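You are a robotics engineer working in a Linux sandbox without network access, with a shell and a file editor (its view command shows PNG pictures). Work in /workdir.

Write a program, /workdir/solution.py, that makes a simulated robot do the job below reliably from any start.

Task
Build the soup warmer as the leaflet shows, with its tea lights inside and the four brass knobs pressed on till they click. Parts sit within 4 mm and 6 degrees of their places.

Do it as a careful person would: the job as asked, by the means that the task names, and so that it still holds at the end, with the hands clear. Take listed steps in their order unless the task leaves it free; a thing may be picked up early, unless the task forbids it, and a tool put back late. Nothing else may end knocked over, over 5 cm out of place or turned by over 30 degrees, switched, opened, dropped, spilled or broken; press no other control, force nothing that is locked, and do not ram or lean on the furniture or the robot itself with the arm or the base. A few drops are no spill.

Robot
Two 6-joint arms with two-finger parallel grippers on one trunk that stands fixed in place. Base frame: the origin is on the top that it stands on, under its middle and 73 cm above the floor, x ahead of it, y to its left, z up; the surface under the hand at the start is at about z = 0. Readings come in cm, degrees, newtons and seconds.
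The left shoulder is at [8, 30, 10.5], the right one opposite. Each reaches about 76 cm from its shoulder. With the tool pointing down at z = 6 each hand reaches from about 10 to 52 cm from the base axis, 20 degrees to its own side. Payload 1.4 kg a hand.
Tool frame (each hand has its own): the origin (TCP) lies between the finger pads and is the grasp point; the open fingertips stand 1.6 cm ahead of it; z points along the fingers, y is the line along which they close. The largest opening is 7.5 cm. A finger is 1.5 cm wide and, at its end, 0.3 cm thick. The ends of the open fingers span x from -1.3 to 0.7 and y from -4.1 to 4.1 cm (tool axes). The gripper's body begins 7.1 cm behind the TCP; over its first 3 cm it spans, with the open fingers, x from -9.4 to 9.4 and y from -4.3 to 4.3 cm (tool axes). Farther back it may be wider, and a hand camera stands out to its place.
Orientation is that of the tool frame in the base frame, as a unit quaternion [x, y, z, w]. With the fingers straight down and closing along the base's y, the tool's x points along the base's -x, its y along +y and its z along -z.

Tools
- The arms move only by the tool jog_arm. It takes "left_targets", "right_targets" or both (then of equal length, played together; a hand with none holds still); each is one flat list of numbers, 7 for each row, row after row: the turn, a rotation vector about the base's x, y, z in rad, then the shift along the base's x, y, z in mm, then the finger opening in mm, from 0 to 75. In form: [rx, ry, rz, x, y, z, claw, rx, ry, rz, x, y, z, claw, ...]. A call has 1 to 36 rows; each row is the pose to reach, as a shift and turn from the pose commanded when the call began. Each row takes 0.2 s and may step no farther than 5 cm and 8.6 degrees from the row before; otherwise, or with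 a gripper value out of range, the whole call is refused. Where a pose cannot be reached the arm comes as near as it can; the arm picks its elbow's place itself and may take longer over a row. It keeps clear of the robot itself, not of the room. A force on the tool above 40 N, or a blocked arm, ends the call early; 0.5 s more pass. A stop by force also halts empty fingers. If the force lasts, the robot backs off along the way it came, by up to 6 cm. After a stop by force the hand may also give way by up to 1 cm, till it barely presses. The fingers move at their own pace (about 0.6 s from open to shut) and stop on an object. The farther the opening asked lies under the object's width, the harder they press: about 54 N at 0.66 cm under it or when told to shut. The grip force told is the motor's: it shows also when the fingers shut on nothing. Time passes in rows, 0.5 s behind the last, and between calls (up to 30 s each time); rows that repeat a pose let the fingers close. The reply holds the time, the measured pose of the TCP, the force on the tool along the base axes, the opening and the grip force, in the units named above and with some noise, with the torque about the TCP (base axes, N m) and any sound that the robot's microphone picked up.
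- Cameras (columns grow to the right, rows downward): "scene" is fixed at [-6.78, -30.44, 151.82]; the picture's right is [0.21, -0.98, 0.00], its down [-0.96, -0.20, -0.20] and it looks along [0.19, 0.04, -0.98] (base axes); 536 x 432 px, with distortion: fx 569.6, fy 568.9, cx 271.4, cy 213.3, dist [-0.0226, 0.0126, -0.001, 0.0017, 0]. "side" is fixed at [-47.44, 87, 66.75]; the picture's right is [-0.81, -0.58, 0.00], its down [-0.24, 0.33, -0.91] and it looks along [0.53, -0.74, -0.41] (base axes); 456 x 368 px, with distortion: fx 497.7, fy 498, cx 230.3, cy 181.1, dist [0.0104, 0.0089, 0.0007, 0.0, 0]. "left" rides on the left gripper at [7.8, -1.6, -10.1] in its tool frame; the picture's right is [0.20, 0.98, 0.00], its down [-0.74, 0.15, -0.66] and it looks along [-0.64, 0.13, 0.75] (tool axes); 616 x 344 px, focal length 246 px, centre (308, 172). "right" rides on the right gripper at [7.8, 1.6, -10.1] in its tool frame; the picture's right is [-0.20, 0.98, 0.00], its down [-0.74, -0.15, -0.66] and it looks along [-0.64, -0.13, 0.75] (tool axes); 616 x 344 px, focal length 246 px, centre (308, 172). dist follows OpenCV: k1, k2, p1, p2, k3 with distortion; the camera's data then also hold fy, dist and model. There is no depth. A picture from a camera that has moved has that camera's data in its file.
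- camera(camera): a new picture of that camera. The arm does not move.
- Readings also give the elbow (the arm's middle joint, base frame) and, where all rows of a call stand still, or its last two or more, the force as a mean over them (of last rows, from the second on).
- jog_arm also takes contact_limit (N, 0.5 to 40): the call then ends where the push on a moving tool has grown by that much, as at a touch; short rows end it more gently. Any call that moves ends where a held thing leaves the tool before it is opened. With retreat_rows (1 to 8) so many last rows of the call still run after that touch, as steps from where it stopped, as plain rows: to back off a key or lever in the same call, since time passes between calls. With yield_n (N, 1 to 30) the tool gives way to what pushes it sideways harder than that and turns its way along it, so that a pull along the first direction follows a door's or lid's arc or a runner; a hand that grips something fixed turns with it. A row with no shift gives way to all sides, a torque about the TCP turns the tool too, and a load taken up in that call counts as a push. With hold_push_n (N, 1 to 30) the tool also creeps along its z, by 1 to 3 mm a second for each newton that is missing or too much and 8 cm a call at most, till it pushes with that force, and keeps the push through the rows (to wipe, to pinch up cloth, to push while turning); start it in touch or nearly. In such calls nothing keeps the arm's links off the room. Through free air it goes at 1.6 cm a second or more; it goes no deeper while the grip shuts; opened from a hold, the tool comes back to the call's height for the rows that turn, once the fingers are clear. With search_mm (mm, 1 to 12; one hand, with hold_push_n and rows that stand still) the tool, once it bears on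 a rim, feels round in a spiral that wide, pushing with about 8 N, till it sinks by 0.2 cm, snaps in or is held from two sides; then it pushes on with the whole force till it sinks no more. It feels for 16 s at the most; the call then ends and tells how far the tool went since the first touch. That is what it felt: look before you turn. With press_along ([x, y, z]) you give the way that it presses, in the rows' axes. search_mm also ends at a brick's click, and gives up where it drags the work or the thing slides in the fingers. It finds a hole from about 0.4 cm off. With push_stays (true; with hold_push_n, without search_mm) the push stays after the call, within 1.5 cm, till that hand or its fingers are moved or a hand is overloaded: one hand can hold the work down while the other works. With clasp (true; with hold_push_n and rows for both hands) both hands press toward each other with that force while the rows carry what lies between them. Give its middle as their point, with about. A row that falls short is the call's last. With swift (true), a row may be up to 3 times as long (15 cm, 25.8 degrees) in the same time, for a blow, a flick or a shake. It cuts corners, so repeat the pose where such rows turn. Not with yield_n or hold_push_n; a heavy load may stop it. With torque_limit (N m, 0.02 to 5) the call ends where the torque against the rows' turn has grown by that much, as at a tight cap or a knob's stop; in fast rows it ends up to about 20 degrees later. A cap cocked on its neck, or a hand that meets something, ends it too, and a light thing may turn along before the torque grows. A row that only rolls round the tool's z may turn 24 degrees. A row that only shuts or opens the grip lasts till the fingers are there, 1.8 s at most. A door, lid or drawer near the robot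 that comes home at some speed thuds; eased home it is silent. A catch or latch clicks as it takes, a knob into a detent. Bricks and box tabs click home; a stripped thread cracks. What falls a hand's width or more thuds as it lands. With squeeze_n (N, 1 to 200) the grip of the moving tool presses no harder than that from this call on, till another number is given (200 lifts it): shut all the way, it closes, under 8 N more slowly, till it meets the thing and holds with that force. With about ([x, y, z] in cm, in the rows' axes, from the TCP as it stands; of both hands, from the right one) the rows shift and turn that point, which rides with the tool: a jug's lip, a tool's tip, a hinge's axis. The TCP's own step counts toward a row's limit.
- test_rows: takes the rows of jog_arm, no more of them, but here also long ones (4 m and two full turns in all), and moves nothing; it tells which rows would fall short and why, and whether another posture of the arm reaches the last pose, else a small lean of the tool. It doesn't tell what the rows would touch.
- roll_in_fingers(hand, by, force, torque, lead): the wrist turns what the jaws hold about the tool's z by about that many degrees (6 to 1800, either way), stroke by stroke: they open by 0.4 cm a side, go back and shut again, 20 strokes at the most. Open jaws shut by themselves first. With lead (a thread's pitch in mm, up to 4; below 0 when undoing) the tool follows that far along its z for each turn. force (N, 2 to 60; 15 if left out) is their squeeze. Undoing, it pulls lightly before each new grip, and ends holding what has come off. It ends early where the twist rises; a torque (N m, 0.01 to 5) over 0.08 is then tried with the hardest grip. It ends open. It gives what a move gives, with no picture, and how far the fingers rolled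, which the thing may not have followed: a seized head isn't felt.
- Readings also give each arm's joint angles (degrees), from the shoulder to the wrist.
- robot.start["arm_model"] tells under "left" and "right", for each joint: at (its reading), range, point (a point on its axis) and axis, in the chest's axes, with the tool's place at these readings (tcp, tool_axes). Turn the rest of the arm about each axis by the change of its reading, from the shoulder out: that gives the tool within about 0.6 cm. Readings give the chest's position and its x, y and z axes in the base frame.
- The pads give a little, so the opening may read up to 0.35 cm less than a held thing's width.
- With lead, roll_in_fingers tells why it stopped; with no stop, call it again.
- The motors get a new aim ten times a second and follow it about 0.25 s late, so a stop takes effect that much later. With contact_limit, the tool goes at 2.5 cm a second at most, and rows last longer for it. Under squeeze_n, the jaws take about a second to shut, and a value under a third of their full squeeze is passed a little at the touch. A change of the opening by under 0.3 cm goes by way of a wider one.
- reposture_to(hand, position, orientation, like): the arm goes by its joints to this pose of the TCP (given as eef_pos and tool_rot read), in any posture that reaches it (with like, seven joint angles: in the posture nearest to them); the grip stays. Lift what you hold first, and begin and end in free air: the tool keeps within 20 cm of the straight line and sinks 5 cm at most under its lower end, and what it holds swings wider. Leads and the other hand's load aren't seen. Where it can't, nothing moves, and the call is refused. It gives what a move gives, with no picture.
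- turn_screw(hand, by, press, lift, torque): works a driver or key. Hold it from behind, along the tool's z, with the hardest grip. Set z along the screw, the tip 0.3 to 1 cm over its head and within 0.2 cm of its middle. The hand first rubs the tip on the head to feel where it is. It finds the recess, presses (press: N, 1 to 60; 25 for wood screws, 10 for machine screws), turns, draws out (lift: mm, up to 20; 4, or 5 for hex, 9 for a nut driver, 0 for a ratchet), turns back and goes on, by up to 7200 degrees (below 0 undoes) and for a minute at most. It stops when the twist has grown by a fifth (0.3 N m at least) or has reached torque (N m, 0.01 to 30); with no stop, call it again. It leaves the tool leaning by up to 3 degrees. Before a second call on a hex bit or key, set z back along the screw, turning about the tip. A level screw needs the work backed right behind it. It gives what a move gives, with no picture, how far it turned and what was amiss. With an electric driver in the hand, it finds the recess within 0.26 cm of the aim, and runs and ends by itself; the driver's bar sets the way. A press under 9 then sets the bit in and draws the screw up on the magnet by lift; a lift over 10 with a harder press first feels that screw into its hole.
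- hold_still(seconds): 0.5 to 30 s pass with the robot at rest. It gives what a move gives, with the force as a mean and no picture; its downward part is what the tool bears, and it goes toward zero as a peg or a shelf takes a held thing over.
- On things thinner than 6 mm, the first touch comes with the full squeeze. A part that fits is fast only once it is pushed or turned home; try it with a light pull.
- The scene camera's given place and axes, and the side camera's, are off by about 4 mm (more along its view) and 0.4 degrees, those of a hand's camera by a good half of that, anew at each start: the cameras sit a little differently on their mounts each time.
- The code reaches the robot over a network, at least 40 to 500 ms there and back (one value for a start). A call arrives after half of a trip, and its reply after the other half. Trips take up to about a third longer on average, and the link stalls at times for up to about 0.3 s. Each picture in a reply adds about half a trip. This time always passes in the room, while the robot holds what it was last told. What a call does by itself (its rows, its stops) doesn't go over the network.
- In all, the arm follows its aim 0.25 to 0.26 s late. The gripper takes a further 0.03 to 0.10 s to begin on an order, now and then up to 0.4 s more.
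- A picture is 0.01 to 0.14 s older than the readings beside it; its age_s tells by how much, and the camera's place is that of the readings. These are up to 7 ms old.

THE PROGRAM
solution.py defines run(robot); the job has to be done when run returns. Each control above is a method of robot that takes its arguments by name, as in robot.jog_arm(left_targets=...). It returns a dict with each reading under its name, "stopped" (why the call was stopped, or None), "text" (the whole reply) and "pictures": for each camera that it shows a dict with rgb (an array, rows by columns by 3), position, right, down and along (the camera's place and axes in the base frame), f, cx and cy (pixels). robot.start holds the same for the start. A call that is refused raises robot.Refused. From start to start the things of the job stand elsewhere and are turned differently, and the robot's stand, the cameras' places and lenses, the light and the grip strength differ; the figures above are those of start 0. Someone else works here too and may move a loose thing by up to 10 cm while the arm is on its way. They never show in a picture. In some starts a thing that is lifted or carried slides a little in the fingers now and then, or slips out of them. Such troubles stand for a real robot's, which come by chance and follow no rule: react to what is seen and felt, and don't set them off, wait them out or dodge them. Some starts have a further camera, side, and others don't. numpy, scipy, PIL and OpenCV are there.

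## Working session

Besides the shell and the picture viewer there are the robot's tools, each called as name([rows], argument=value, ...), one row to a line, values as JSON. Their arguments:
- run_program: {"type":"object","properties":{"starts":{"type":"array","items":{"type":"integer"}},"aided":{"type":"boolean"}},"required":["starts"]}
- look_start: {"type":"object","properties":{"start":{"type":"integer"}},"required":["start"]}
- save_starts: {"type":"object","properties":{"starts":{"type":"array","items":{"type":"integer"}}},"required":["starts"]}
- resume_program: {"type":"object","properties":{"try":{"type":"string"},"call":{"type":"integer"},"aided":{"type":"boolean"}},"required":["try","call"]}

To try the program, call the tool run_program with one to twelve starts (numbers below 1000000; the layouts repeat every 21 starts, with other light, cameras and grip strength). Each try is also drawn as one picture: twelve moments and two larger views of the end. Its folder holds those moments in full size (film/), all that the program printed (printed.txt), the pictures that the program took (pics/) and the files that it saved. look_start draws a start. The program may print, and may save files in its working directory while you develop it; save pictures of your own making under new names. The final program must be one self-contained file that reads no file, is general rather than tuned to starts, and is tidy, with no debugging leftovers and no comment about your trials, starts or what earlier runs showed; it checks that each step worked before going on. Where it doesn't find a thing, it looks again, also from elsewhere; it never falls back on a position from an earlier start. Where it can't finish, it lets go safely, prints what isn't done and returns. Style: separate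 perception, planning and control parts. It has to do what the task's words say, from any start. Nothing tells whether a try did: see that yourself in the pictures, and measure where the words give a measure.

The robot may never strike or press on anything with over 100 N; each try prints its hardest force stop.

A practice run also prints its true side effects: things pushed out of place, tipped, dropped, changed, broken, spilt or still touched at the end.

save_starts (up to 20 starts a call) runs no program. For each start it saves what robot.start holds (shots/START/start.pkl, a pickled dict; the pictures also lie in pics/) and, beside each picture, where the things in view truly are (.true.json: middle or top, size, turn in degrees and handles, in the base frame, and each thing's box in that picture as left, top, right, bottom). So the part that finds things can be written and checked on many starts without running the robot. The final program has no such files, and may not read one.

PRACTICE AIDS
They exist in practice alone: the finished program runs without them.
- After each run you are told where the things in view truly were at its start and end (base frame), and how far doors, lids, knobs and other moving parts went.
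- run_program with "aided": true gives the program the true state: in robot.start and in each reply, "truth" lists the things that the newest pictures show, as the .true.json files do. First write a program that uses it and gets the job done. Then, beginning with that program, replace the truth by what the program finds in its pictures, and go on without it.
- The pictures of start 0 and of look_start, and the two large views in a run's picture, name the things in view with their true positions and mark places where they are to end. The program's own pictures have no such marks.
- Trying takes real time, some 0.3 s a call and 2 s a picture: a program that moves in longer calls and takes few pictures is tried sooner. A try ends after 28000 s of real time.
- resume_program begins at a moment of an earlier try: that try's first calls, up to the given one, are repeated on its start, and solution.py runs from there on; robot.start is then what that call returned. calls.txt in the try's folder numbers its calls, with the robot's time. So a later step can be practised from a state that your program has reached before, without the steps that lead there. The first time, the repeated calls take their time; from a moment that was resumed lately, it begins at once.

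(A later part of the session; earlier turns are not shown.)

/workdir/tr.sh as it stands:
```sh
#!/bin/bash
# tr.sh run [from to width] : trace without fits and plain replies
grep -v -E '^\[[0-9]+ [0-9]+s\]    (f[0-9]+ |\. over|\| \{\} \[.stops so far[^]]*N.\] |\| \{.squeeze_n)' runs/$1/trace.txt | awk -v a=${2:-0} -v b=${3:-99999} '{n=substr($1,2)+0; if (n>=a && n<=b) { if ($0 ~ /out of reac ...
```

run_program(starts=[0,2,4], aided=true)

```text
start 0: the program ran to its end; ended at 951 s after 642 calls; force stops 1, the hardest at 40 N; side effects: none; picture: runs/015_start0/film.png
truly, at the start (base frame, cm): warmer base middle [34.6, -21.0, 4.8], turned 117.0 degrees; candle cup middle [3.2, 11.3, 0.9], turned -143.0 degrees; tea light middle [28.0, 6.2, 1.8], turned -43.0 degrees; candle cup middle [12.4, -2.8, 0.9], turned 93.0 degrees; tea light middle [17.6, -26.6, 0.9], turned -106.0 degrees; candle cup middle [13.0, 4.9, 0.9], turned 152.0 degrees; tea light middle [25.6, 24.0, 1.8], turned 24.0 degrees; long flower tile middle [44.2, -50.5, 3.7], turned -90.0 degrees; long flower tile middle [38.8, -50.5, 3.7], turned -90.0 degrees; short flower tile middle [33.0, -43.7, 3.7], turned -90.0 degrees; short flower tile middle [33.0, -57.3, 3.7], turned -90.0 degrees; warmer grate middle [39.0, 10.5, 2.4], turned -90.0 degrees; brass corner knob middle [20.6, -69.2, 1.1], turned -4.0 degrees; brass corner knob middle [10.0, -41.6, 0.9], turned -99.0 degrees; brass corner knob middle [49.8, -46.5, 0.9], turned 95.0 degrees; brass corner knob middle [29.5, -62.7, 1.8], turned 15.0 degrees
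truly, at the end (base frame, cm): warmer base middle [34.6, -21.0, 4.8], turned 117.0 degrees; candle cup middle [31.9, -15.6, 2.7], turned 80.0 degrees; tea light middle [34.5, -21.0, 3.1], turned -32.0 degrees; candle cup middle [34.6, -20.9, 2.7], turned 46.0 degrees; tea light middle [37.4, -26.5, 3.1], turned -8.0 degrees; candle cup middle [37.3, -26.4, 2.7], turned 57.0 degrees; tea light middle [31.9, -15.6, 3.1], turned -54.0 degrees; long flower tile middle [39.5, -18.5, 4.6], turned -63.0 degrees; long flower tile middle [29.7, -23.5, 4.6], turned -63.0 degrees; short flower tile middle [39.1, -30.0, 4.6], turned 27.0 degrees; short flower tile middle [30.1, -12.1, 4.6], turned 27.0 degrees; warmer grate middle [34.6, -21.0, 8.1], turned -63.0 degrees; brass corner knob middle [35.1, -9.6, 9.4], turned 176.0 degrees; brass corner knob middle [44.1, -27.5, 9.4], turned -148.0 degrees; brass corner knob middle [34.2, -32.4, 9.4], turned 107.0 degrees; brass corner knob middle [25.2, -14.6, 9.4], turned 117.0 degrees
seated 15 calls 642 time 951.3 cpu 147 |

start 2: the program ran to its end; ended at 1611 s after 1319 calls; force stops 0; side effects: none; picture: runs/015_start2/film.png
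truly, at the start (base frame, cm): warmer base middle [32.3, 2.2, 4.8], turned -87.0 degrees; candle cup middle [21.7, 40.4, 1.8], turned 83.0 degrees; tea light middle [25.4, 33.1, 1.8], turned 68.0 degrees; candle cup middle [36.2, 51.4, 0.9], turned -147.0 degrees; tea light middle [9.4, 13.3, 0.9], turned -9.0 degrees; candle cup middle [19.1, 22.5, 1.8], turned -32.0 degrees; tea light middle [16.5, -8.6, 0.9], turned -57.0 degrees; long flower tile middle [44.2, -30.5, 3.7], turned -90.0 degrees; long flower tile middle [38.8, -30.5, 3.7], turned -90.0 degrees; short flower tile middle [33.0, -23.7, 3.7], turned -90.0 degrees; short flower tile middle [33.0, -37.3, 3.7], turned -90.0 degrees; warmer grate middle [39.0, 30.5, 2.4], turned -90.0 degrees; brass corner knob middle [42.1, -17.1, 1.8], turned 78.0 degrees; brass corner knob middle [19.4, 8.4, 0.9], turned -148.0 degrees; brass corner knob middle [15.9, -1.3, 0.9], turned -15.0 degrees; brass corner knob middle [20.1, -45.7, 1.3], turned -170.0 degrees
truly, at the end (base frame, cm): warmer base middle [32.3, 2.2, 4.8], turned -87.0 degrees; candle cup middle [32.1, 8.3, 2.7], turned -20.0 degrees; tea light middle [32.0, 8.2, 3.1], turned 14.0 degrees; candle cup middle [32.4, 2.3, 2.7], turned 141.0 degrees; tea light middle [32.3, 2.3, 3.1], turned 68.0 degrees; candle cup middle [32.7, -3.9, 2.7], turned -69.0 degrees; tea light middle [32.7, -4.0, 3.1], turned -67.0 degrees; long flower tile middle [26.8, 1.8, 4.6], turned 93.0 degrees; long flower tile middle [37.8, 2.5, 4.6], turned 93.0 degrees; short flower tile middle [32.7, -7.8, 4.6], turned -177.0 degrees; short flower tile middle [32.0, 12.2, 4.6], turned 2.0 degrees; warmer grate middle [32.3, 2.1, 8.1], turned -87.0 degrees; brass corner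 knob middle [38.3, -7.6, 9.4], turned 80.0 degrees; brass corner knob middle [26.4, 11.9, 9.4], turned -117.0 degrees; brass corner knob middle [27.3, -8.1, 9.4], turned -43.0 degrees; brass corner knob middle [21.0, -48.2, 0.9], turned -178.0 degrees
Not done, because the base is not where it was. Still to be fitted: 1 x knob.
seated 14 calls 1319 time 1610.9 cpu 265 | 661 the base is not where it was | 786 the base is not where it was | 926 the base is not where it was | 1027 no knob was found | 1069 the base is not where it was | 1172 no knob was found | 1299 the base is not where it was

start 4: the program ran to its end; ended at 2400 s after 1677 calls; force stops 1, the hardest at 41 N; side effects: none; picture: runs/015_start4/film.png
truly, at the start (base frame, cm): warmer base middle [33.0, -10.0, 4.8], turned -90.0 degrees; candle cup middle [12.5, 18.0, 0.9], turned -144.0 degrees; tea light middle [22.6, 20.2, 1.8], turned 139.0 degrees; candle cup middle [20.6, 1.5, 0.9], turned -36.0 degrees; tea light middle [35.0, 36.1, 1.3], turned -57.0 degrees; candle cup middle [25.1, 29.4, 1.8], turned 42.0 degrees; tea light middle [30.8, 5.0, 1.3], turned 90.0 degrees; long flower tile middle [44.2, -40.5, 3.7], turned -90.0 degrees; long flower tile middle [38.8, -40.5, 3.7], turned -90.0 degrees; short flower tile middle [33.0, -33.7, 3.7], turned -90.0 degrees; short flower tile middle [33.0, -47.3, 3.7], turned -90.0 degrees; warmer grate middle [39.0, 20.5, 2.4], turned -90.0 degrees; brass corner knob middle [14.4, -11.6, 0.9], turned -64.0 degrees; brass corner knob middle [15.1, -53.4, 0.9], turned -102.0 degrees; brass corner knob middle [32.3, -55.5, 1.3], turned 118.0 degrees; brass corner knob middle [42.0, -25.5, 1.3], turned -54.0 degrees
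truly, at the end (base frame, cm): warmer base middle [33.0, -10.0, 4.8], turned -90.0 degrees; candle cup middle [33.0, -16.1, 2.7], turned -8.0 degrees; tea light middle [33.1, -4.0, 3.1], turned 94.0 degrees; candle cup middle [32.9, -9.9, 2.7], turned -100.0 degrees; tea light middle [32.8, -10.0, 3.1], turned 162.0 degrees; candle cup middle [33.0, -4.0, 2.7], turned -17.0 degrees; tea light middle [33.1, -16.2, 3.1], turned 36.0 degrees; long flower tile middle [38.5, -9.9, 4.6], turned 90.0 degrees; long flower tile middle [27.5, -10.1, 4.6], turned 90.0 degrees; short flower tile middle [32.9, -20.0, 4.6], turned 0.0 degrees; short flower tile middle [32.9, 0.0, 4.6], turned 0.0 degrees; warmer grate middle [32.9, -10.1, 8.1], turned -90.0 degrees; brass corner knob middle [27.5, -20.0, 9.4], turned -109.0 degrees; brass corner knob middle [15.1, 3.0, 0.9], turned 15.0 degrees; brass corner knob middle [27.5, 0.0, 9.4], turned -113.0 degrees; brass corner knob middle [38.5, -20.0, 9.4], turned 151.0 degrees
Not done, because the base is not where it was. Still to be fitted: 1 x knob.
seated 14 calls 1677 time 2399.7 cpu 334 | 562 the right arm stopped in row 4 (right hand): the force on th | 819 a knob does not go into its seat | 1004 the base is not where it was | 1120 no knob was found | 1266 the base is not where it was | 1510 a knob does not go into its seat
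```

```bash
cd /workdir; ./tr.sh 015_start2 480 800 170
```

```text
[484] . in [-0.1 1.6 18.4 -0.2 0.1 0.2] 1.1 1.89
[494] . in [-0.2 0.3 9.3 -0.3 0.1 0.1] 1.1 0.98
[497] . in [-2.3 -0. 1.8 -0.3 0.3 0.7] -0.15 0.27
[499] confirm grate 0 left
[500] -> truth [32.3, 2.1, 8.1] y-87.0 T0 SEATED
[500] examine knob[15.3 -1.7 0.8]T0 right
[511] . evidence 0.84 199
[511] -> truth [15.9, -1.3, 0.9] y-15.0 T0 knob[16. -1.5 0.8]T0r+0.39 knob[20.1 -46.1 0.8]T0 knob[41.4 -18.2 1.7]T0 knob[19.5 8.2 0.8]T0
[511] pick right knob[16. -1.5 0.8]T0r c1.1 ->1 [27.4 -8.4 9.3]T0 pitch5
[521] seat 1
[534] . in [-1.3 1. 4.7 0.2 0.4 0.3] 0.4 0.47
[535] | {} ['heard: snap'] [4.2, 1.5, 2.5] 2.1 50.1
[536] . in [-1.7 0.6 0.2 0. 0.3 0.2] -0.15 0.02
[538] confirm knob 1 right
[539] -> truth [27.3, -8.1, 9.4] y-43.0 T0 SEATED
[539] examine knob[19.5 8.2 0.8]T0 left
[548] . evidence 0.91 198
[548] -> truth [19.4, 8.4, 0.9] y-148.0 T0 knob[19.6 8.1 0.8]T0l+0.11 knob[20.1 -46.1 0.8]T0 knob[41.4 -18.2 1.7]T0
[548] pick left knob[19.6 8.1 0.8]T0l c1.2 ->3 [26.7 11.7 9.4]T0 pitch5
[560] seat 3
[576] . in [0.3 -0.5 5.3 -0.5 0.4 0.2] 0.4 0.53
[577] | {} ['heard: snap'] [-0.3, 1.1, -0.3] 2.06 49.8
[578] . in [0.1 -0.2 -0.2 -0.2 -0.3 -0.1] -0.15 -0.02
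[580] confirm knob 3 left
[581] -> truth [26.4, 11.9, 9.4] y-117.0 T0 SEATED
[581] examine knob[41.4 -18.2 1.7]T0 right
[589] . evidence 0.73 198
[589] -> truth [42.2, -17.1, 1.8] y78.0 T0 knob[41.8 -17.6 1.7]T0r+0.22 knob[20.1 -46.1 0.8]T0
[589] pick right knob[41.8 -17.6 1.7]T0r c1.3 ->0 [38.4 -8. 9.4]T0 pitch10
[601] seat 0
[616] . in [-0.3 -1.2 2.9 0.2 0. 0.2] 0.4 0.29
[617] | {} ['heard: snap'] [4.7, 4.9, 4.6] 2.1 50.2
[618] . in [0. -0.3 -0.9 0.2 0. -0.3] -0.15 -0.09
[620] confirm knob 0 right
[621] -> truth [38.3, -7.6, 9.4] y80.0 T0 SEATED
[621] examine knob[20.1 -46.1 0.8]T0 right
[627] . evidence 0.36 226
[627] -> truth [20.1, -45.7, 1.3] y-171.0 T30 knob[19.8 -45.5 0.8]T0
[627] examine knob[19.8 -45.5 0.8]T0 right
[634] . evidence 0.66 202
[634] -> truth [20.1, -45.7, 1.3] y-171.0 T30 knob[19.6 -45.9 1.6]T29r+0.00
[634] pick right knob[19.6 -45.9 1.6]T29r c1.6 ->2 [37.7 11.8 9.4]T0 pitch4
[646] seat 2
[661] TROUBLE the base is not where it was
[661] -> truth [37.3, 12.4, 9.7] y-50.0 T0 NOT
[661] recover
[662] set_down
[670] examine knob[19.6 -45.9 1.7]T29r right
[676] . evidence 0.55 201
[676] -> truth [20.3, -45.5, 1.3] y-174.0 T37 knob[19.8 -45.9 1.6]T33r+0.00
[676] find_base_anew
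[679] pick right knob[19.8 -45.9 1.6]T33r c1.6 ->2 [37.7 12. 9.4]T0 pitch9
[690] seat 2
[704] . in [-0.1 -0.4 9.3 0.1 -0.7 0.1] 0.4 0.93
[718] . in [1.3 -1.4 10.7 -0.4 -1. 0.1] 0.4 1.07
[731] . in [2.6 -0.7 11.2 -0.5 -0.6 0.2] 0.4 1.12
[742] . in [-1.6 -1.7 11. -0.5 -0.8 0.2] 0.4 1.1
[752] . in [1.7 -2.5 11.2 -0.7 -0.7 0.1] 0.4 1.12
[763] . in [0. 1.2 10.5 -0.4 -0.4 0.1] 0.4 1.05
[773] . in [2.8 -3.1 11. -0.7 -0.9 0.1] 0.4 1.1
[785] | {} ['heard: snap'] [3.3, 6.6, -1.6] 2.05 50.4
[786] TROUBLE the base is not where it was
[786] -> truth [37.4, 12.4, 9.4] y-66.0 T0 NOT
[786] recover
[787] | {} ['heard: pop'] [2.4, 3.3, -0.9] 2.05 50.2
[787] set_down
[797] examine knob[19.8 -45.9 1.7]T33r right
```

View /workdir/runs/015_start0/film.png

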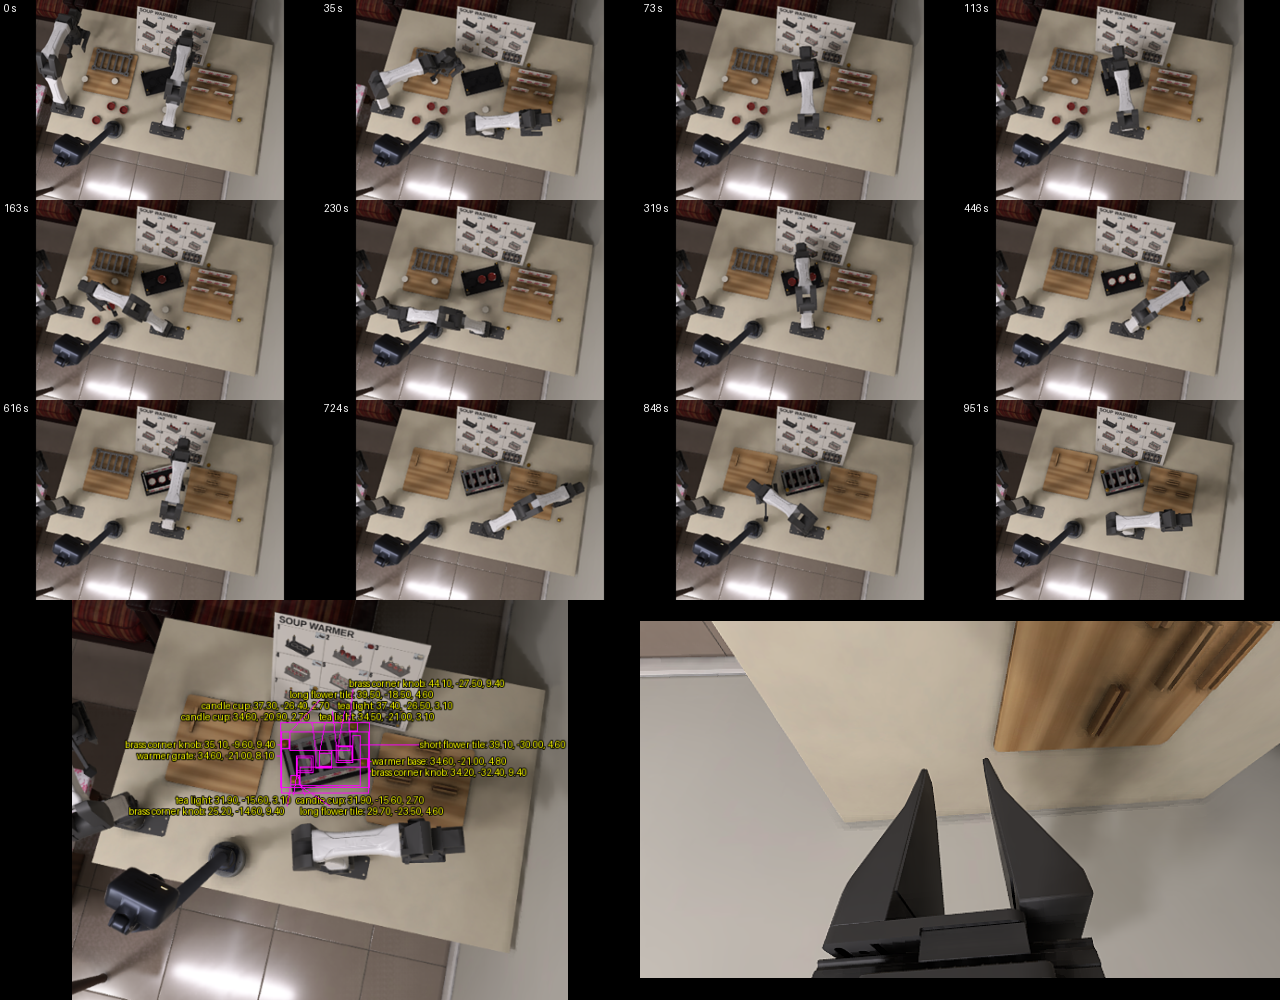

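```bash
cd /workdir; export OMP_NUM_THREADS=1; awk '{n=substr($1,2)+0; if (n>=646 && n<=662 || n>=690 && n<=718) print}' runs/015_start2/trace.txt | sed -E 's/ [0-9]+s\]/]/; s/ +/ /g; s/\[ /[/g' | cut -c1-130
```

```text
[646] f339 KNOB sup 0.91 n54 d0.9 at [19.2 -45.97 5.03] T30 moved [-1.3 0.5 -1.7 0.3 0.1 0. ]
[646] f340 KNOB sup 0.96 n53 d1.1 at [19.2 -46.01 4.96] T30 moved [-1.2 0. -2.4 0.1 0. 0. ]
[646] seat 2
[650] f341 KNOB sup 0.97 n55 d0.8 at [37.83 11.75 12.5 ] T0 moved [0.3 0.1 -0.1 0.1 -0.2 -0. ]
[650] f342 KNOB sup 0.63 n32 d4.6 at [37.87 11.78 12.5 ] T4 moved [0.6 0.4 -0.1 -2.6 2.3 0. ]
[650] f343 BASE sup 0.86 n16 d2.8 at [32.59 1.83 0.05] T0 moved [0.1 1.9 0.5 -0. -0. 0.1]
[655] f344 KNOB sup 0.89 n53 d0.9 at [37.66 12.1 11.06] T0 moved [0.1 0.1 -0.1 0.1 -0.1 -0. ]
[655] f345 KNOB sup 0.86 n52 d1.2 at [37.68 12.11 11.05] T0 moved [0.3 0.2 -0.2 0.2 -0.1 -0. ]
[655] f346 BASE sup 0.77 n11 d2.9 at [32.6 1.8 -0.01] T0 moved [0.1 -0.2 -0.1 0. 0. -0. ]
[655] . over [0.8 0.3 2.2 -0.3 -0.1 0.4]
[661] f347 KNOB sup 0.85 n56 d0.9 at [37.69 11.95 9.7 ] T0 moved [-0.2 -0.2 0.1 0. -0.1 0. ]
[661] f348 KNOB sup 0.88 n56 d1.2 at [37.68 11.93 9.71] T0 moved [-0.3 -0.3 0.2 -0.1 -0. 0. ]
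[661] f349 BASE sup 0.00 n0 d4.7 at [32.6 1.8 0. ] T0 moved [0. 0. 0. 0. 0. 0.]
[661] f350 BASE sup 0.00 n0 d15.8 at [32.6 1.8 0. ] T0 moved [0. 0. 0. 0. 0. 0.]
[661] TROUBLE the base is not where it was
[661] -> truth [37.3, 12.4, 9.7] y-50.0 T0 NOT
[661] recover
[662] set_down
[690] f358 KNOB sup 0.62 n61 d0.9 at [19.38 -46.06 5.1 ] T35 moved [-0.9 0.5 -1.7 2. 0.7 0.1]
[690] f359 KNOB sup 0.67 n62 d1.4 at [19.41 -46.12 4.99] T36 moved [-0.6 0. -2.8 2.6 1. 0.2]
[690] seat 2
[694] f360 KNOB sup 0.85 n62 d0.8 at [37.93 11.97 12.62] T0 moved [0.3 -0.1 0. 0.4 0.6 -0. ]
[694] f361 KNOB sup 0.85 n62 d1.1 at [37.94 11.98 12.62] T0 moved [0.4 -0.1 0. 0.4 0.6 -0. ]
[694] f362 BASE sup 0.91 n16 d2.8 at [32.61 1.86 -0.01] T0 moved [0.1 0.6 -0.1 -0. 0. 0. ]
[697] f363 KNOB sup 0.81 n63 d0.9 at [37.74 12.1 10.82] T1 moved [0. 0. -0. 0.4 0.5 0. ]
[697] f364 KNOB sup 0.46 n37 d4.7 at [37.88 12.27 10.74] T3 moved [1.5 1.7 -0.8 -2.3 2.2 -0.1]
[697] f365 BASE sup 0.89 n8 d3.7 at [32.63 1.87 -0. ] T0 moved [0.2 0.1 -0. 0. 0. -0. ]
[697] . over [0.1 -0.2 -0.3 0.2 -0.7 0.3]
[704] f366 KNOB sup 0.82 n62 d0.9 at [37.85 12. 10.29] T1 moved [0.1 0. -0. 0.3 0.6 0. ]
[704] f367 KNOB sup 0.53 n34 d2.5 at [37.77 11.97 10.37] T7 moved [-0.7 -0.2 0.8 -5.4 4.9 -0.2]
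[704] f368 BASE sup 0.65 n4 d3.8 at [32.7 1.8 -0. ] T0 moved [0.7 -0.8 -0. 0. 0. -0.1]
[704] . in [-0.1 -0.4 9.3 0.1 -0.7 0.1] 0.4 0.93
[706] f369 KNOB sup 0.83 n62 d0.9 at [37.74 12.08 9.91] T1 moved [-0.1 -0.1 0. 0.4 0.3 -0. ]
[706] f370 KNOB sup 0.83 n62 d1.2 at [37.72 12.07 9.91] T1 moved [-0.2 -0.2 0.1 0.4 0.4 -0. ]
[706] f371 BASE sup 0.88 n2 d3.8 at [32.67 1.8 -0. ] T0 moved [-0.3 0.1 -0. -0. -0. 0. ]
[711] f372 KNOB sup 0.86 n62 d0.8 at [37.85 12.03 10.87] T1 moved [-0.1 -0. 0. 0.3 0.3 0. ]
[711] f373 KNOB sup 0.43 n35 d4.3 at [38.03 12.22 10.78] T1 moved [1.7 1.9 -0.9 -1.1 1.2 -0.1]
[711] f374 BASE sup 0.68 n8 d3.7 at [32.69 1.83 0. ] T0 moved [0.2 0.3 0. 0. 0. -0. ]
[711] . over [-0.1 -0.5 0.2 0.3 -0.6 0. ]
[718] f375 KNOB sup 0.86 n61 d0.8 at [37.96 12.12 10.42] T1 moved [-0. -0. 0. 0.2 0.1 0. ]
[718] f376 KNOB sup 0.20 n36 d4.9 at [38.11 12.3 10.36] T1 moved [1.5 1.8 -0.6 -1.7 1.6 -0.1]
[718] f377 BASE sup 0.61 n6 d3.8 at [32.72 1.77 -0. ] T0 moved [0.2 -0.6 -0. 0. 0. -0. ]
[718] . in [1.3 -1.4 10.7 -0.4 -1. 0.1] 0.4 1.07
```

```bash
cd /workdir; ./tr.sh 015_start4 500 1010 150
```

```text
[503] seat 1
[516] . in [-1.1 0.7 15. -1.1 -0.5 -0.2] 0.4 1.5
[526] . in [-1.1 0.1 15.1 -0.3 0.1 0.1] 0.4 1.51
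[540] . in [0.8 -1. 15. 0. 0.1 -0.1] 0.4 1.5
[562] | {} ['stopped in row 4 (right hand): the force on the tool passed its limit at 41 N (the readings are from after the stop); the commanded pose 
[562] TROUBLE the right arm stopped in row 4 (right hand): the force on the tool passed its limit at 41 N (the readings are from after the stop); the 
[562] -> truth [28.1, -19.5, 10.5] y-42.0 T173 NOT
[562] recover
[563] set_down
[569] examine knob[15.1 -53.2 1.2]T10r right
[575] . evidence 0.84 251
[575] -> truth [15.3, -53.5, 0.9] y-102.0 T180 knob[15.2 -53.2 0.8]T180r+0.09 knob[14.4 -10.4 0.8]T0 knob[41.7 -25.4 0.8]T0 knob[32.1 -54.5 0.8]T0
[575] examine knob[14.4 -10.4 0.8]T0 right
[584] . evidence 0.81 198
[584] -> truth [14.4, -11.6, 0.9] y-64.0 T0 knob[15.2 -53.2 0.8]T180r+0.09 knob[14.3 -11.1 0.8]T0r-0.12 knob[41.7 -25.4 0.8]T0 knob[32.1 -54.5 0.8]T0
[584] pick right knob[14.3 -11.1 0.8]T0r c1.1 ->1 [26.8 -19.9 9.4]T0 pitch5
[594] seat 1
[609] . in [-0.4 -0. 4.6 -0.1 0.3 -0. ] 0.4 0.46
[610] | {} ['heard: snap'] [0.7, 0.9, 2.6] 2.08 60.0
[611] . in [-0. 0.2 -0.1 -0.8 0. 0. ] -0.15 -0.01
[613] confirm knob 1 right
[614] -> truth [27.5, -20.0, 9.4] y-109.0 T0 SEATED
[614] examine knob[41.7 -25.4 0.8]T0 right
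[622] . evidence 0.68 160
[622] -> truth [42.0, -25.5, 1.3] y-54.0 T32 knob[15.2 -53.2 0.8]T180r+0.09 knob[41.8 -25. 1.2]T34r+0.00 knob[32.1 -54.5 0.8]T0
[622] pick right knob[41.8 -25. 1.2]T34r c2.3 ->0 [38.3 -19.7 9.4]T0 pitch14
[634] seat 0
[635] ? (row 23: joint 6 at its end (1 is at the shoulder); short by 0.8 cm an
[649] . in [-1.4 -0.7 3.5 0.3 -0.1 -0.3] 0.4 0.35
[650] | {} ['heard: snap'] [0.4, -0.3, -0.8] 2.06 59.4
[651] . in [-1.1 -0.1 -0.1 0.2 -0. -0.3] -0.15 -0.01
[653] confirm knob 0 right
[654] -> truth [38.5, -20.0, 9.4] y151.0 T0 SEATED
[654] pick right knob[15.2 -53.2 0.8]T180r c7.0 ->None [15. -6. 1.2]T90 pitch40
[655] ? (row 21: joint 6 at its end (1 is at the shoulder); short by 2.0 cm an
[665] examine knob[15.2 -53.2 0.8]T180r right
[671] . evidence 0.5 226
[671] miss knob
[671] -> truth [15.3, -53.5, 0.9] y-102.0 T180 knob[32.1 -54.5 0.8]T0 knob[15.3 -53.9 0.8]T0
[671] examine knob[15.3 -53.9 0.8]T0 right
[677] . evidence 0.85 251
[677] -> truth [15.3, -53.5, 0.9] y-102.0 T180 knob[15.2 -53.2 0.8]T180r+0.13 knob[32.1 -54.5 0.8]T0
[677] examine knob[32.1 -54.5 0.8]T0 right
[683] . evidence 0.64 160
[683] -> truth [32.3, -55.5, 1.3] y118.0 T33 knob[15.2 -53.2 0.8]T180r+0.13 knob[32.3 -55.2 1.1]T34r+0.00
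[683] pick right knob[32.3 -55.2 1.1]T34r c1.6 ->2 [38.3 0.4 9.3]T0 pitch9
[695] seat 2
[706] . in [0.9 -0.5 10.4 -0.7 -0.7 0. ] 0.4 1.04
[715] . in [0.5 -1.2 11. -0.9 -0.9 -0. ] 0.4 1.1
[727] . in [0.7 -1.4 10.4 -0.8 -0.7 0. ] 0.4 1.04
[745] . in [-2. -0.7 10.5 -0.7 -0.8 -0.1] 0.4 1.05
[756] . in [0.4 -0.4 10.4 -0.4 -0.5 -0.1] 0.4 1.04
[766] . in [-0.8 0.8 10.6 -0.5 -0.4 0. ] 0.4 1.06
[776] . in [2. -1.2 10.6 -0.6 -0.7 -0. ] 0.4 1.06
[788] . in [-0.9 0.5 10.6 -0.3 -0.6 -0. ] 0.4 1.06
[806] . in [2.4 1.5 10.5 -0.7 -0.5 0.1] 0.4 1.05
[818] . in [-2. -3.3 10.8 -0.5 -0.5 -0.3] 0.4 1.08
[819] TROUBLE a knob does not go into its seat
[819] -> truth [39.3, 0.3, 10.5] y-112.0 T0 NOT
[819] recover
[820] set_down
[830] examine knob[32.3 -55.2 1.2]T34r right
[836] . evidence 0.44 161
[836] miss knob
[836] -> truth [32.5, -55.6, 1.3] y117.0 T32 knob[15.2 -53.2 0.8]T180r+0.13 knob[32.4 -55.4 0.8]T0
[836] examine knob[32.4 -55.4 0.8]T0 right
[842] . evidence 0.67 199
[842] -> truth [32.5, -55.6, 1.3] y117.0 T32 knob[15.2 -53.2 0.8]T180r+0.13 knob[32.3 -55.2 1.3]T33r+0.00
[842] pick right knob[32.3 -55.2 1.3]T33r c1.6 ->3 [27.9 0.9 9.3]T0 pitch14
[854] seat 3
[867] . in [-1.5 0.3 6.5 0.3 0.3 0.1] 0.4 0.65
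[868] | {} ['heard: snap'] [1.8, 2.0, 2.4] 2.07 59.7
[870] . in [-1.1 0.3 0.5 -0.1 -0.3 0. ] -0.15 0.05
[872] confirm knob 3 right
[873] -> truth [27.5, 0.0, 9.4] y-113.0 T0 SEATED
[873] pick right knob[15.2 -53.2 0.8]T180r c7.2 ->None [15. -6. 1.2]T90 pitch40
[874] ? (row 20: joint 6 at its end (1 is at the shoulder); short by 2.0 cm an
[885] examine knob[15.2 -53.2 0.8]T180r right
[891] . evidence 0.61 197
[891] -> truth [15.3, -53.5, 0.9] y-102.0 T180 knob[15.3 -53.3 1.3]T11r+0.00
[891] pick right knob[15.3 -53.3 1.3]T11r c1.3 ->2 [38.5 0.3 9.4]T0 pitch26
[902] seat 2
[915] . in [1.7 -2.2 13. -0.8 -1.1 -0.1] 0.4 1.3
[926] . in [0.7 -0.4 12.4 -0.7 -0.9 0. ] 0.4 1.24
[940] . in [0.9 -0.3 12.2 -1. -0.9 0.1] 0.4 1.22
[952] . in [0. -0.2 12.1 -0.7 -0.7 -0. ] 0.4 1.21
[966] . in [-0.8 -2.7 11.9 -0.6 -0.6 -0.1] 0.4 1.19
[990] . in [2.8 1.3 12.4 -0.9 -1. 0.1] 0.4 1.24
[1004] TROUBLE the base is not where it was
[1004] -> truth [40.0, 0.4, 9.3] y18.0 T174 NOT
[1004] recover
[1005] set_down
```

```bash
cd /workdir; export OMP_NUM_THREADS=1; awk '{n=substr($1,2)+0; if (n>=480 && n<=505 || n>=654 && n<=671 || n>=873 && n<=903) print}' runs/015_start4/trace.txt | sed -E 's/ [0-9]+s\]/]/; s/ +/ /g; s/\[ /[/g' | cut -c1-130
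```

```text
[480] f249 GRATE sup 0.68 n498 d0.1 at [32.93 -9.61 8.17] T0 moved [-0.6 -0.2 -0.1 0.1 -0.1 -0.1]
[480] f250 GRATE sup 0.53 n501 d0.2 at [32.64 -9.59 8.18] T0 moved [-3.6 0. 0.1 -0. -0.5 0.1]
[480] f251 BASE sup 0.77 n45 d0.5 at [33.01 -9.51 -0.03] T0 moved [-0.3 -0.1 -0.3 0.1 0.1 -0. ]
[480] . in [-0.8 1. 0.9 -0. -0. -0.1] -0.15 0.1
[482] confirm grate 0 left
[483] f252 BASE sup 0.76 n52 d0.6 at [33.04 -9.47 0.01] T0 moved [0.3 0.4 0.1 0. 0. 0.1]
[483] f253 GRATE sup 0.61 n544 d0.2 at [32.94 -9.56 8.1 ] T0 moved [-1. -0.8 -0.1 -0.1 -0. -0.2]
[483] -> truth [32.9, -10.1, 8.1] y-90.0 T0 SEATED
[483] examine knob[15.3 -52.1 0.8]T0 right
[492] f254 BOARD sup 0.00 n0 d4.3 at [32.8 20.87 0. ] T0 moved [0. 0. 0. 0. 0. 0.]
[492] f255 BOARD sup 0.59 n128 d0.5 at [32.94 -40.28 -0. ] T0 moved [0.1 0.2 -0. -0. 0. 0.2]
[492] f256 KNOB sup 0.57 n197 d0.3 at [15.08 -53.18 1.12] T10 moved [-2.2 -10.8 3. -4.7 -8.8 0.2]
[492] . evidence 0.6 197
[492] -> truth [15.1, -53.4, 0.9] y-102.0 T180 knob[15.1 -53.2 1.1]T10r+0.00 knob[14.4 -10.4 0.8]T0 knob[41.7 -25.4 0.8]T0 knob[32
[492] pick right knob[15.1 -53.2 1.1]T10r c1.1 ->1 [27.6 -19.5 9.4]T0 pitch10
[495] f257 KNOB sup 0.46 n98 d0.9 at [15.03 -53.12 1.22] T10 moved [-0.5 0.6 1. -0. 0.1 -0. ]
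[501] | {'squeeze_n': 200} [] [-0.6, 0.6, 1.3] 1.96 60.3
[503] f258 KNOB sup 0.92 n42 d0.9 at [14.9 -53.09 4.82] T11 moved [-0.8 -0.1 -0.4 -0.8 -1. -0.1]
[503] f259 KNOB sup 0.87 n42 d1.3 at [15. -53.15 4.74] T7 moved [0.2 -0.8 -1.3 8.1 14. 0.2]
[503] seat 1
[654] f340 BASE sup 0.90 n71 d1.3 at [32.91 -9.59 0.08] T0 moved [-0.1 -0.3 0.8 0.1 -0. -0.1]
[654] f341 KNOB sup 0.63 n85 d1.4 at [38.46 -19.68 9.58] T2 moved [-0.1 -1.2 1.6 -0.4 -1.5 -0. ]
[654] -> truth [38.5, -20.0, 9.4] y151.0 T0 SEATED
[654] pick right knob[15.2 -53.2 0.8]T180r c7.0 ->None [15. -6. 1.2]T90 pitch40
[655] ? (row 21: joint 6 at its end (1 is at the shoulder); short by 2.0 cm an
[659] f342 KNOB sup 0.63 n121 d0.9 at [15.27 -53.06 0.97] T180 moved [0.4 1.7 0.5 0.1 -0.1 -0. ]
[665] examine knob[15.2 -53.2 0.8]T180r right
[671] f343 BOARD sup 0.00 n0 d4.3 at [32.84 21.32 0. ] T0 moved [0. 0. 0. 0. 0. 0.]
[671] f344 BOARD sup 0.48 n133 d0.5 at [33.07 -40.29 -0.11] T0 moved [4.2 -1.8 -1.1 -0. -0. -0.2]
[671] f345 KNOB sup 0.62 n162 d0.3 at [15.26 -53.32 1.11] T96 moved [0.3 -0.9 2.9 118.5 -3.4 132.6]
[671] . evidence 0.5 226
[671] miss knob
[671] -> truth [15.3, -53.5, 0.9] y-102.0 T180 knob[32.1 -54.5 0.8]T0 knob[15.3 -53.9 0.8]T0
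[671] examine knob[15.3 -53.9 0.8]T0 right
[873] f472 BASE sup 0.85 n40 d1.1 at [32.9 -9.66 0.07] T0 moved [0.3 -0.2 0.7 -0. -0. 0.1]
[873] f473 KNOB sup 0.85 n100 d0.9 at [27.42 0.32 9.42] T1 moved [-0.3 -0.6 0.1 0.7 0.6 0. ]
[873] -> truth [27.5, 0.0, 9.4] y-113.0 T0 SEATED
[873] pick right knob[15.2 -53.2 0.8]T180r c7.2 ->None [15. -6. 1.2]T90 pitch40
[874] ? (row 20: joint 6 at its end (1 is at the shoulder); short by 2.0 cm an
[878] f474 KNOB sup 0.60 n122 d0.9 at [15.35 -53.11 1.02] T180 moved [1.2 1. 0.8 -0. -0.1 0. ]
[885] examine knob[15.2 -53.2 0.8]T180r right
[891] f475 BOARD sup 0.00 n0 d4.3 at [32.84 21.32 0. ] T0 moved [0. 0. 0. 0. 0. 0.]
[891] f476 BOARD sup 0.48 n139 d0.5 at [33.04 -40.24 -0.11] T0 moved [1.8 -1.2 -1.1 -0. -0. -0.3]
[891] f477 KNOB sup 0.57 n196 d0.3 at [15.27 -53.26 1.28] T11 moved [0.4 -0.4 4.6 168.7 -1.9 1.7]
[891] . evidence 0.61 197
[891] -> truth [15.3, -53.5, 0.9] y-102.0 T180 knob[15.3 -53.3 1.3]T11r+0.00
[891] pick right knob[15.3 -53.3 1.3]T11r c1.3 ->2 [38.5 0.3 9.4]T0 pitch26
[894] f478 KNOB sup 0.55 n100 d0.9 at [15.32 -53.11 1.22] T11 moved [0.5 1.4 -0.6 -0.1 0. -0. ]
[900] | {'squeeze_n': 200} [] [-1.1, 0.1, 0.1] 2.08 59.8
[902] f479 KNOB sup 0.48 n45 d1.1 at [15.57 -53.07 4.75] T9 moved [0.1 -1.2 -1. 2.5 0.5 -0.1]
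[902] f480 KNOB sup 0.85 n46 d1.6 at [15.55 -52.9 4.85] T4 moved [-0.1 0.5 0.1 14.7 3.5 -0.5]
[902] seat 2
```

```bash
cd /workdir; export OMP_NUM_THREADS=1; python3 show.py 015_start4 256 345 477 342 474 r=40 s=4.5 c=4
```

```text
(no output)
```

View /workdir/v/a.png

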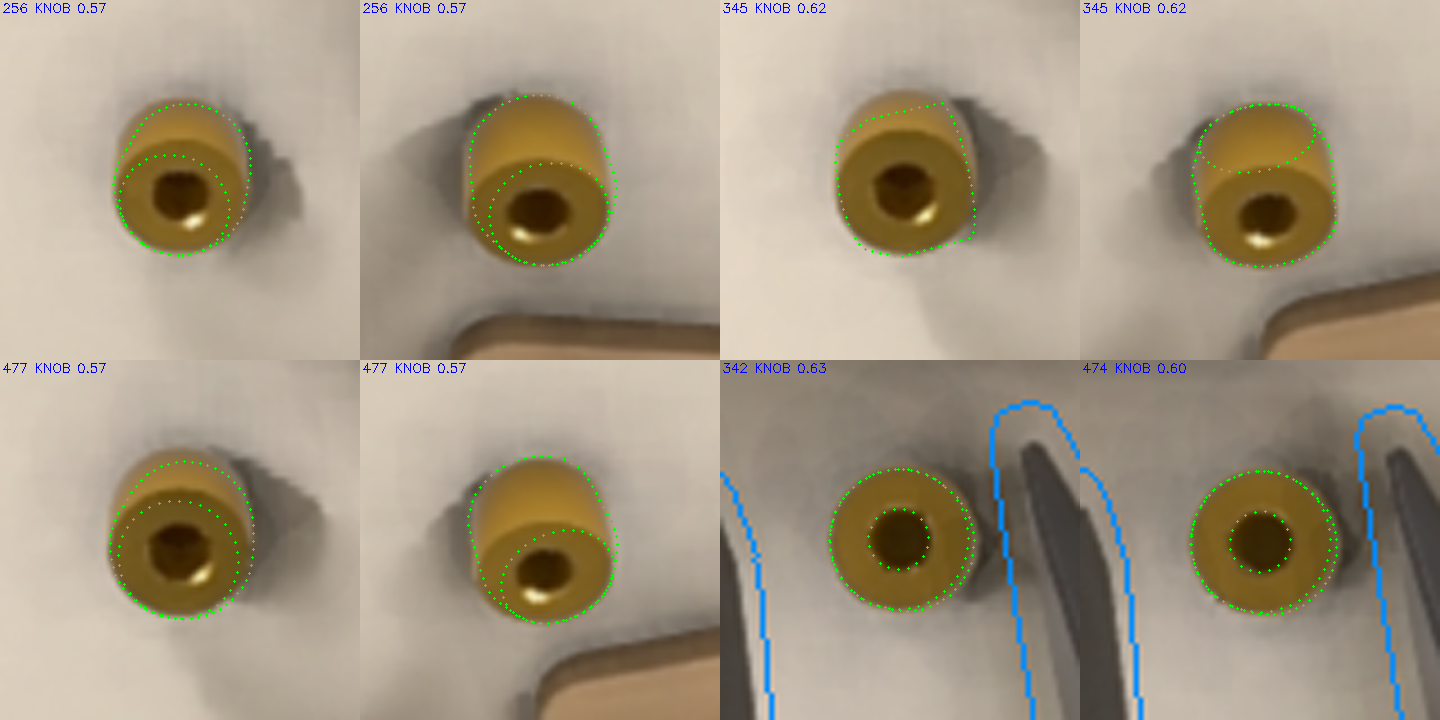

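```bash
cd /workdir; export OMP_NUM_THREADS=1; cat calls.py; python3 calls.py 015_start4 656 666; python3 show.py 015_start2 343 346 349 362 368 r=0 s=1.2 c=2
```

```text
import pickle,sys,numpy as np
np.set_printoptions(precision=2,suppress=True,linewidth=200)
L=pickle.load(open(f'runs/{sys.argv[1]}/log.pkl','rb'))
for i in range(int(sys.argv[2]),int(sys.argv[3])+1):
    n,k,e=L['calls'][i-1]
    if n=='camera': print(i,'camera',k['camera']); continue
    h='left' if 'left_targets' in k else 'right'; r=np.reshape(k[h+'_targets'],(-1,7))
    print(i,e['time_s'],h[0],len(r),'last',r[-1].round(1),{a:b for a,b in k.items() if 'targ' not in a},'pos',e[h+'_eef_pos'],'F',e[h+'_force'],'w',e[h+'_grip_width'],e[h+'_finger_force'],e.get('heard',''),(e['stopped'] or '')[:50])
656 1002.5 r 3 last [-0.   0.  -0.  -0.2 -0.5 30.  38. ] {} pos [38.02, -18.6, 17.74] F [-1.0, -1.2, -2.1] w 3.83 0.0  
657 1008.1 r 24 last [   0.4    0.1   -2.8 -125.6 -283.7 -109.4   38. ] {} pos [25.45, -47.11, 6.87] F [1.1, -1.3, 0.3] w 3.83 0.1  
658 1012.2 r 17 last [   0.5    0.1   -1.8 -132.7  -87.2  -21.4   38. ] {} pos [12.22, -55.64, 4.79] F [-1.5, -1.6, -1.3] w 3.83 0.1  
659 camera right
660 1013.7 r 1 last [ 0.  -0.  -0.  -0.  -0.2 -5.2 38. ] {} pos [12.2, -55.74, 4.33] F [-0.1, -1.3, 0.4] w 3.83 0.0  
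661 1015.2 r 4 last [  0.    0.    0.   -0.3   0.5 -28.8  38. ] {} pos [12.03, -55.79, 1.61] F [-0.9, -0.6, 2.7] w 3.83 0.1  
662 1016.1 r 1 last [ 0.   0.   0.   1.4  0.9 -3.7 38. ] {} pos [12.2, -55.75, 1.61] F [-1.4, 1.0, 3.2] w 3.83 0.1  
663 1017.1 r 1 last [ 0.   0.   0.  -0.3  0.5 -3.7 38. ] {} pos [12.15, -55.76, 1.59] F [-0.4, 0.7, 5.9] w 3.81 0.1  
664 1018.1 r 1 last [ 0.   0.   0.   0.2  0.6 -3.5 38. ] {} pos [12.16, -55.74, 1.61] F [-1.8, 2.0, 9.1] w 3.8 0.0  
665 1019.7 r 4 last [-0.  -0.   0.   0.5  0.4 35.3 38. ] {} pos [12.3, -55.51, 3.47] F [-1.7, -2.4, -2.2] w 3.85 0.1  Traceback (most recent call last):
  File "/workdir/calls.py", line 8, in <module>
    print(i,e['time_s'],h[0],len(r),'last',r[-1].round(1),{a:b for a,b in k.items() if 'targ' not in a},'pos',e[h+'_eef_pos'],'F',e[h+'_force'],'w',e[h+'_grip_width'],e[h+'_finger_force'],e.get('heard',''),(e['stopped'] or '')[:50])
            ~^^^^^^^^^^
KeyError: 'time_s'
```

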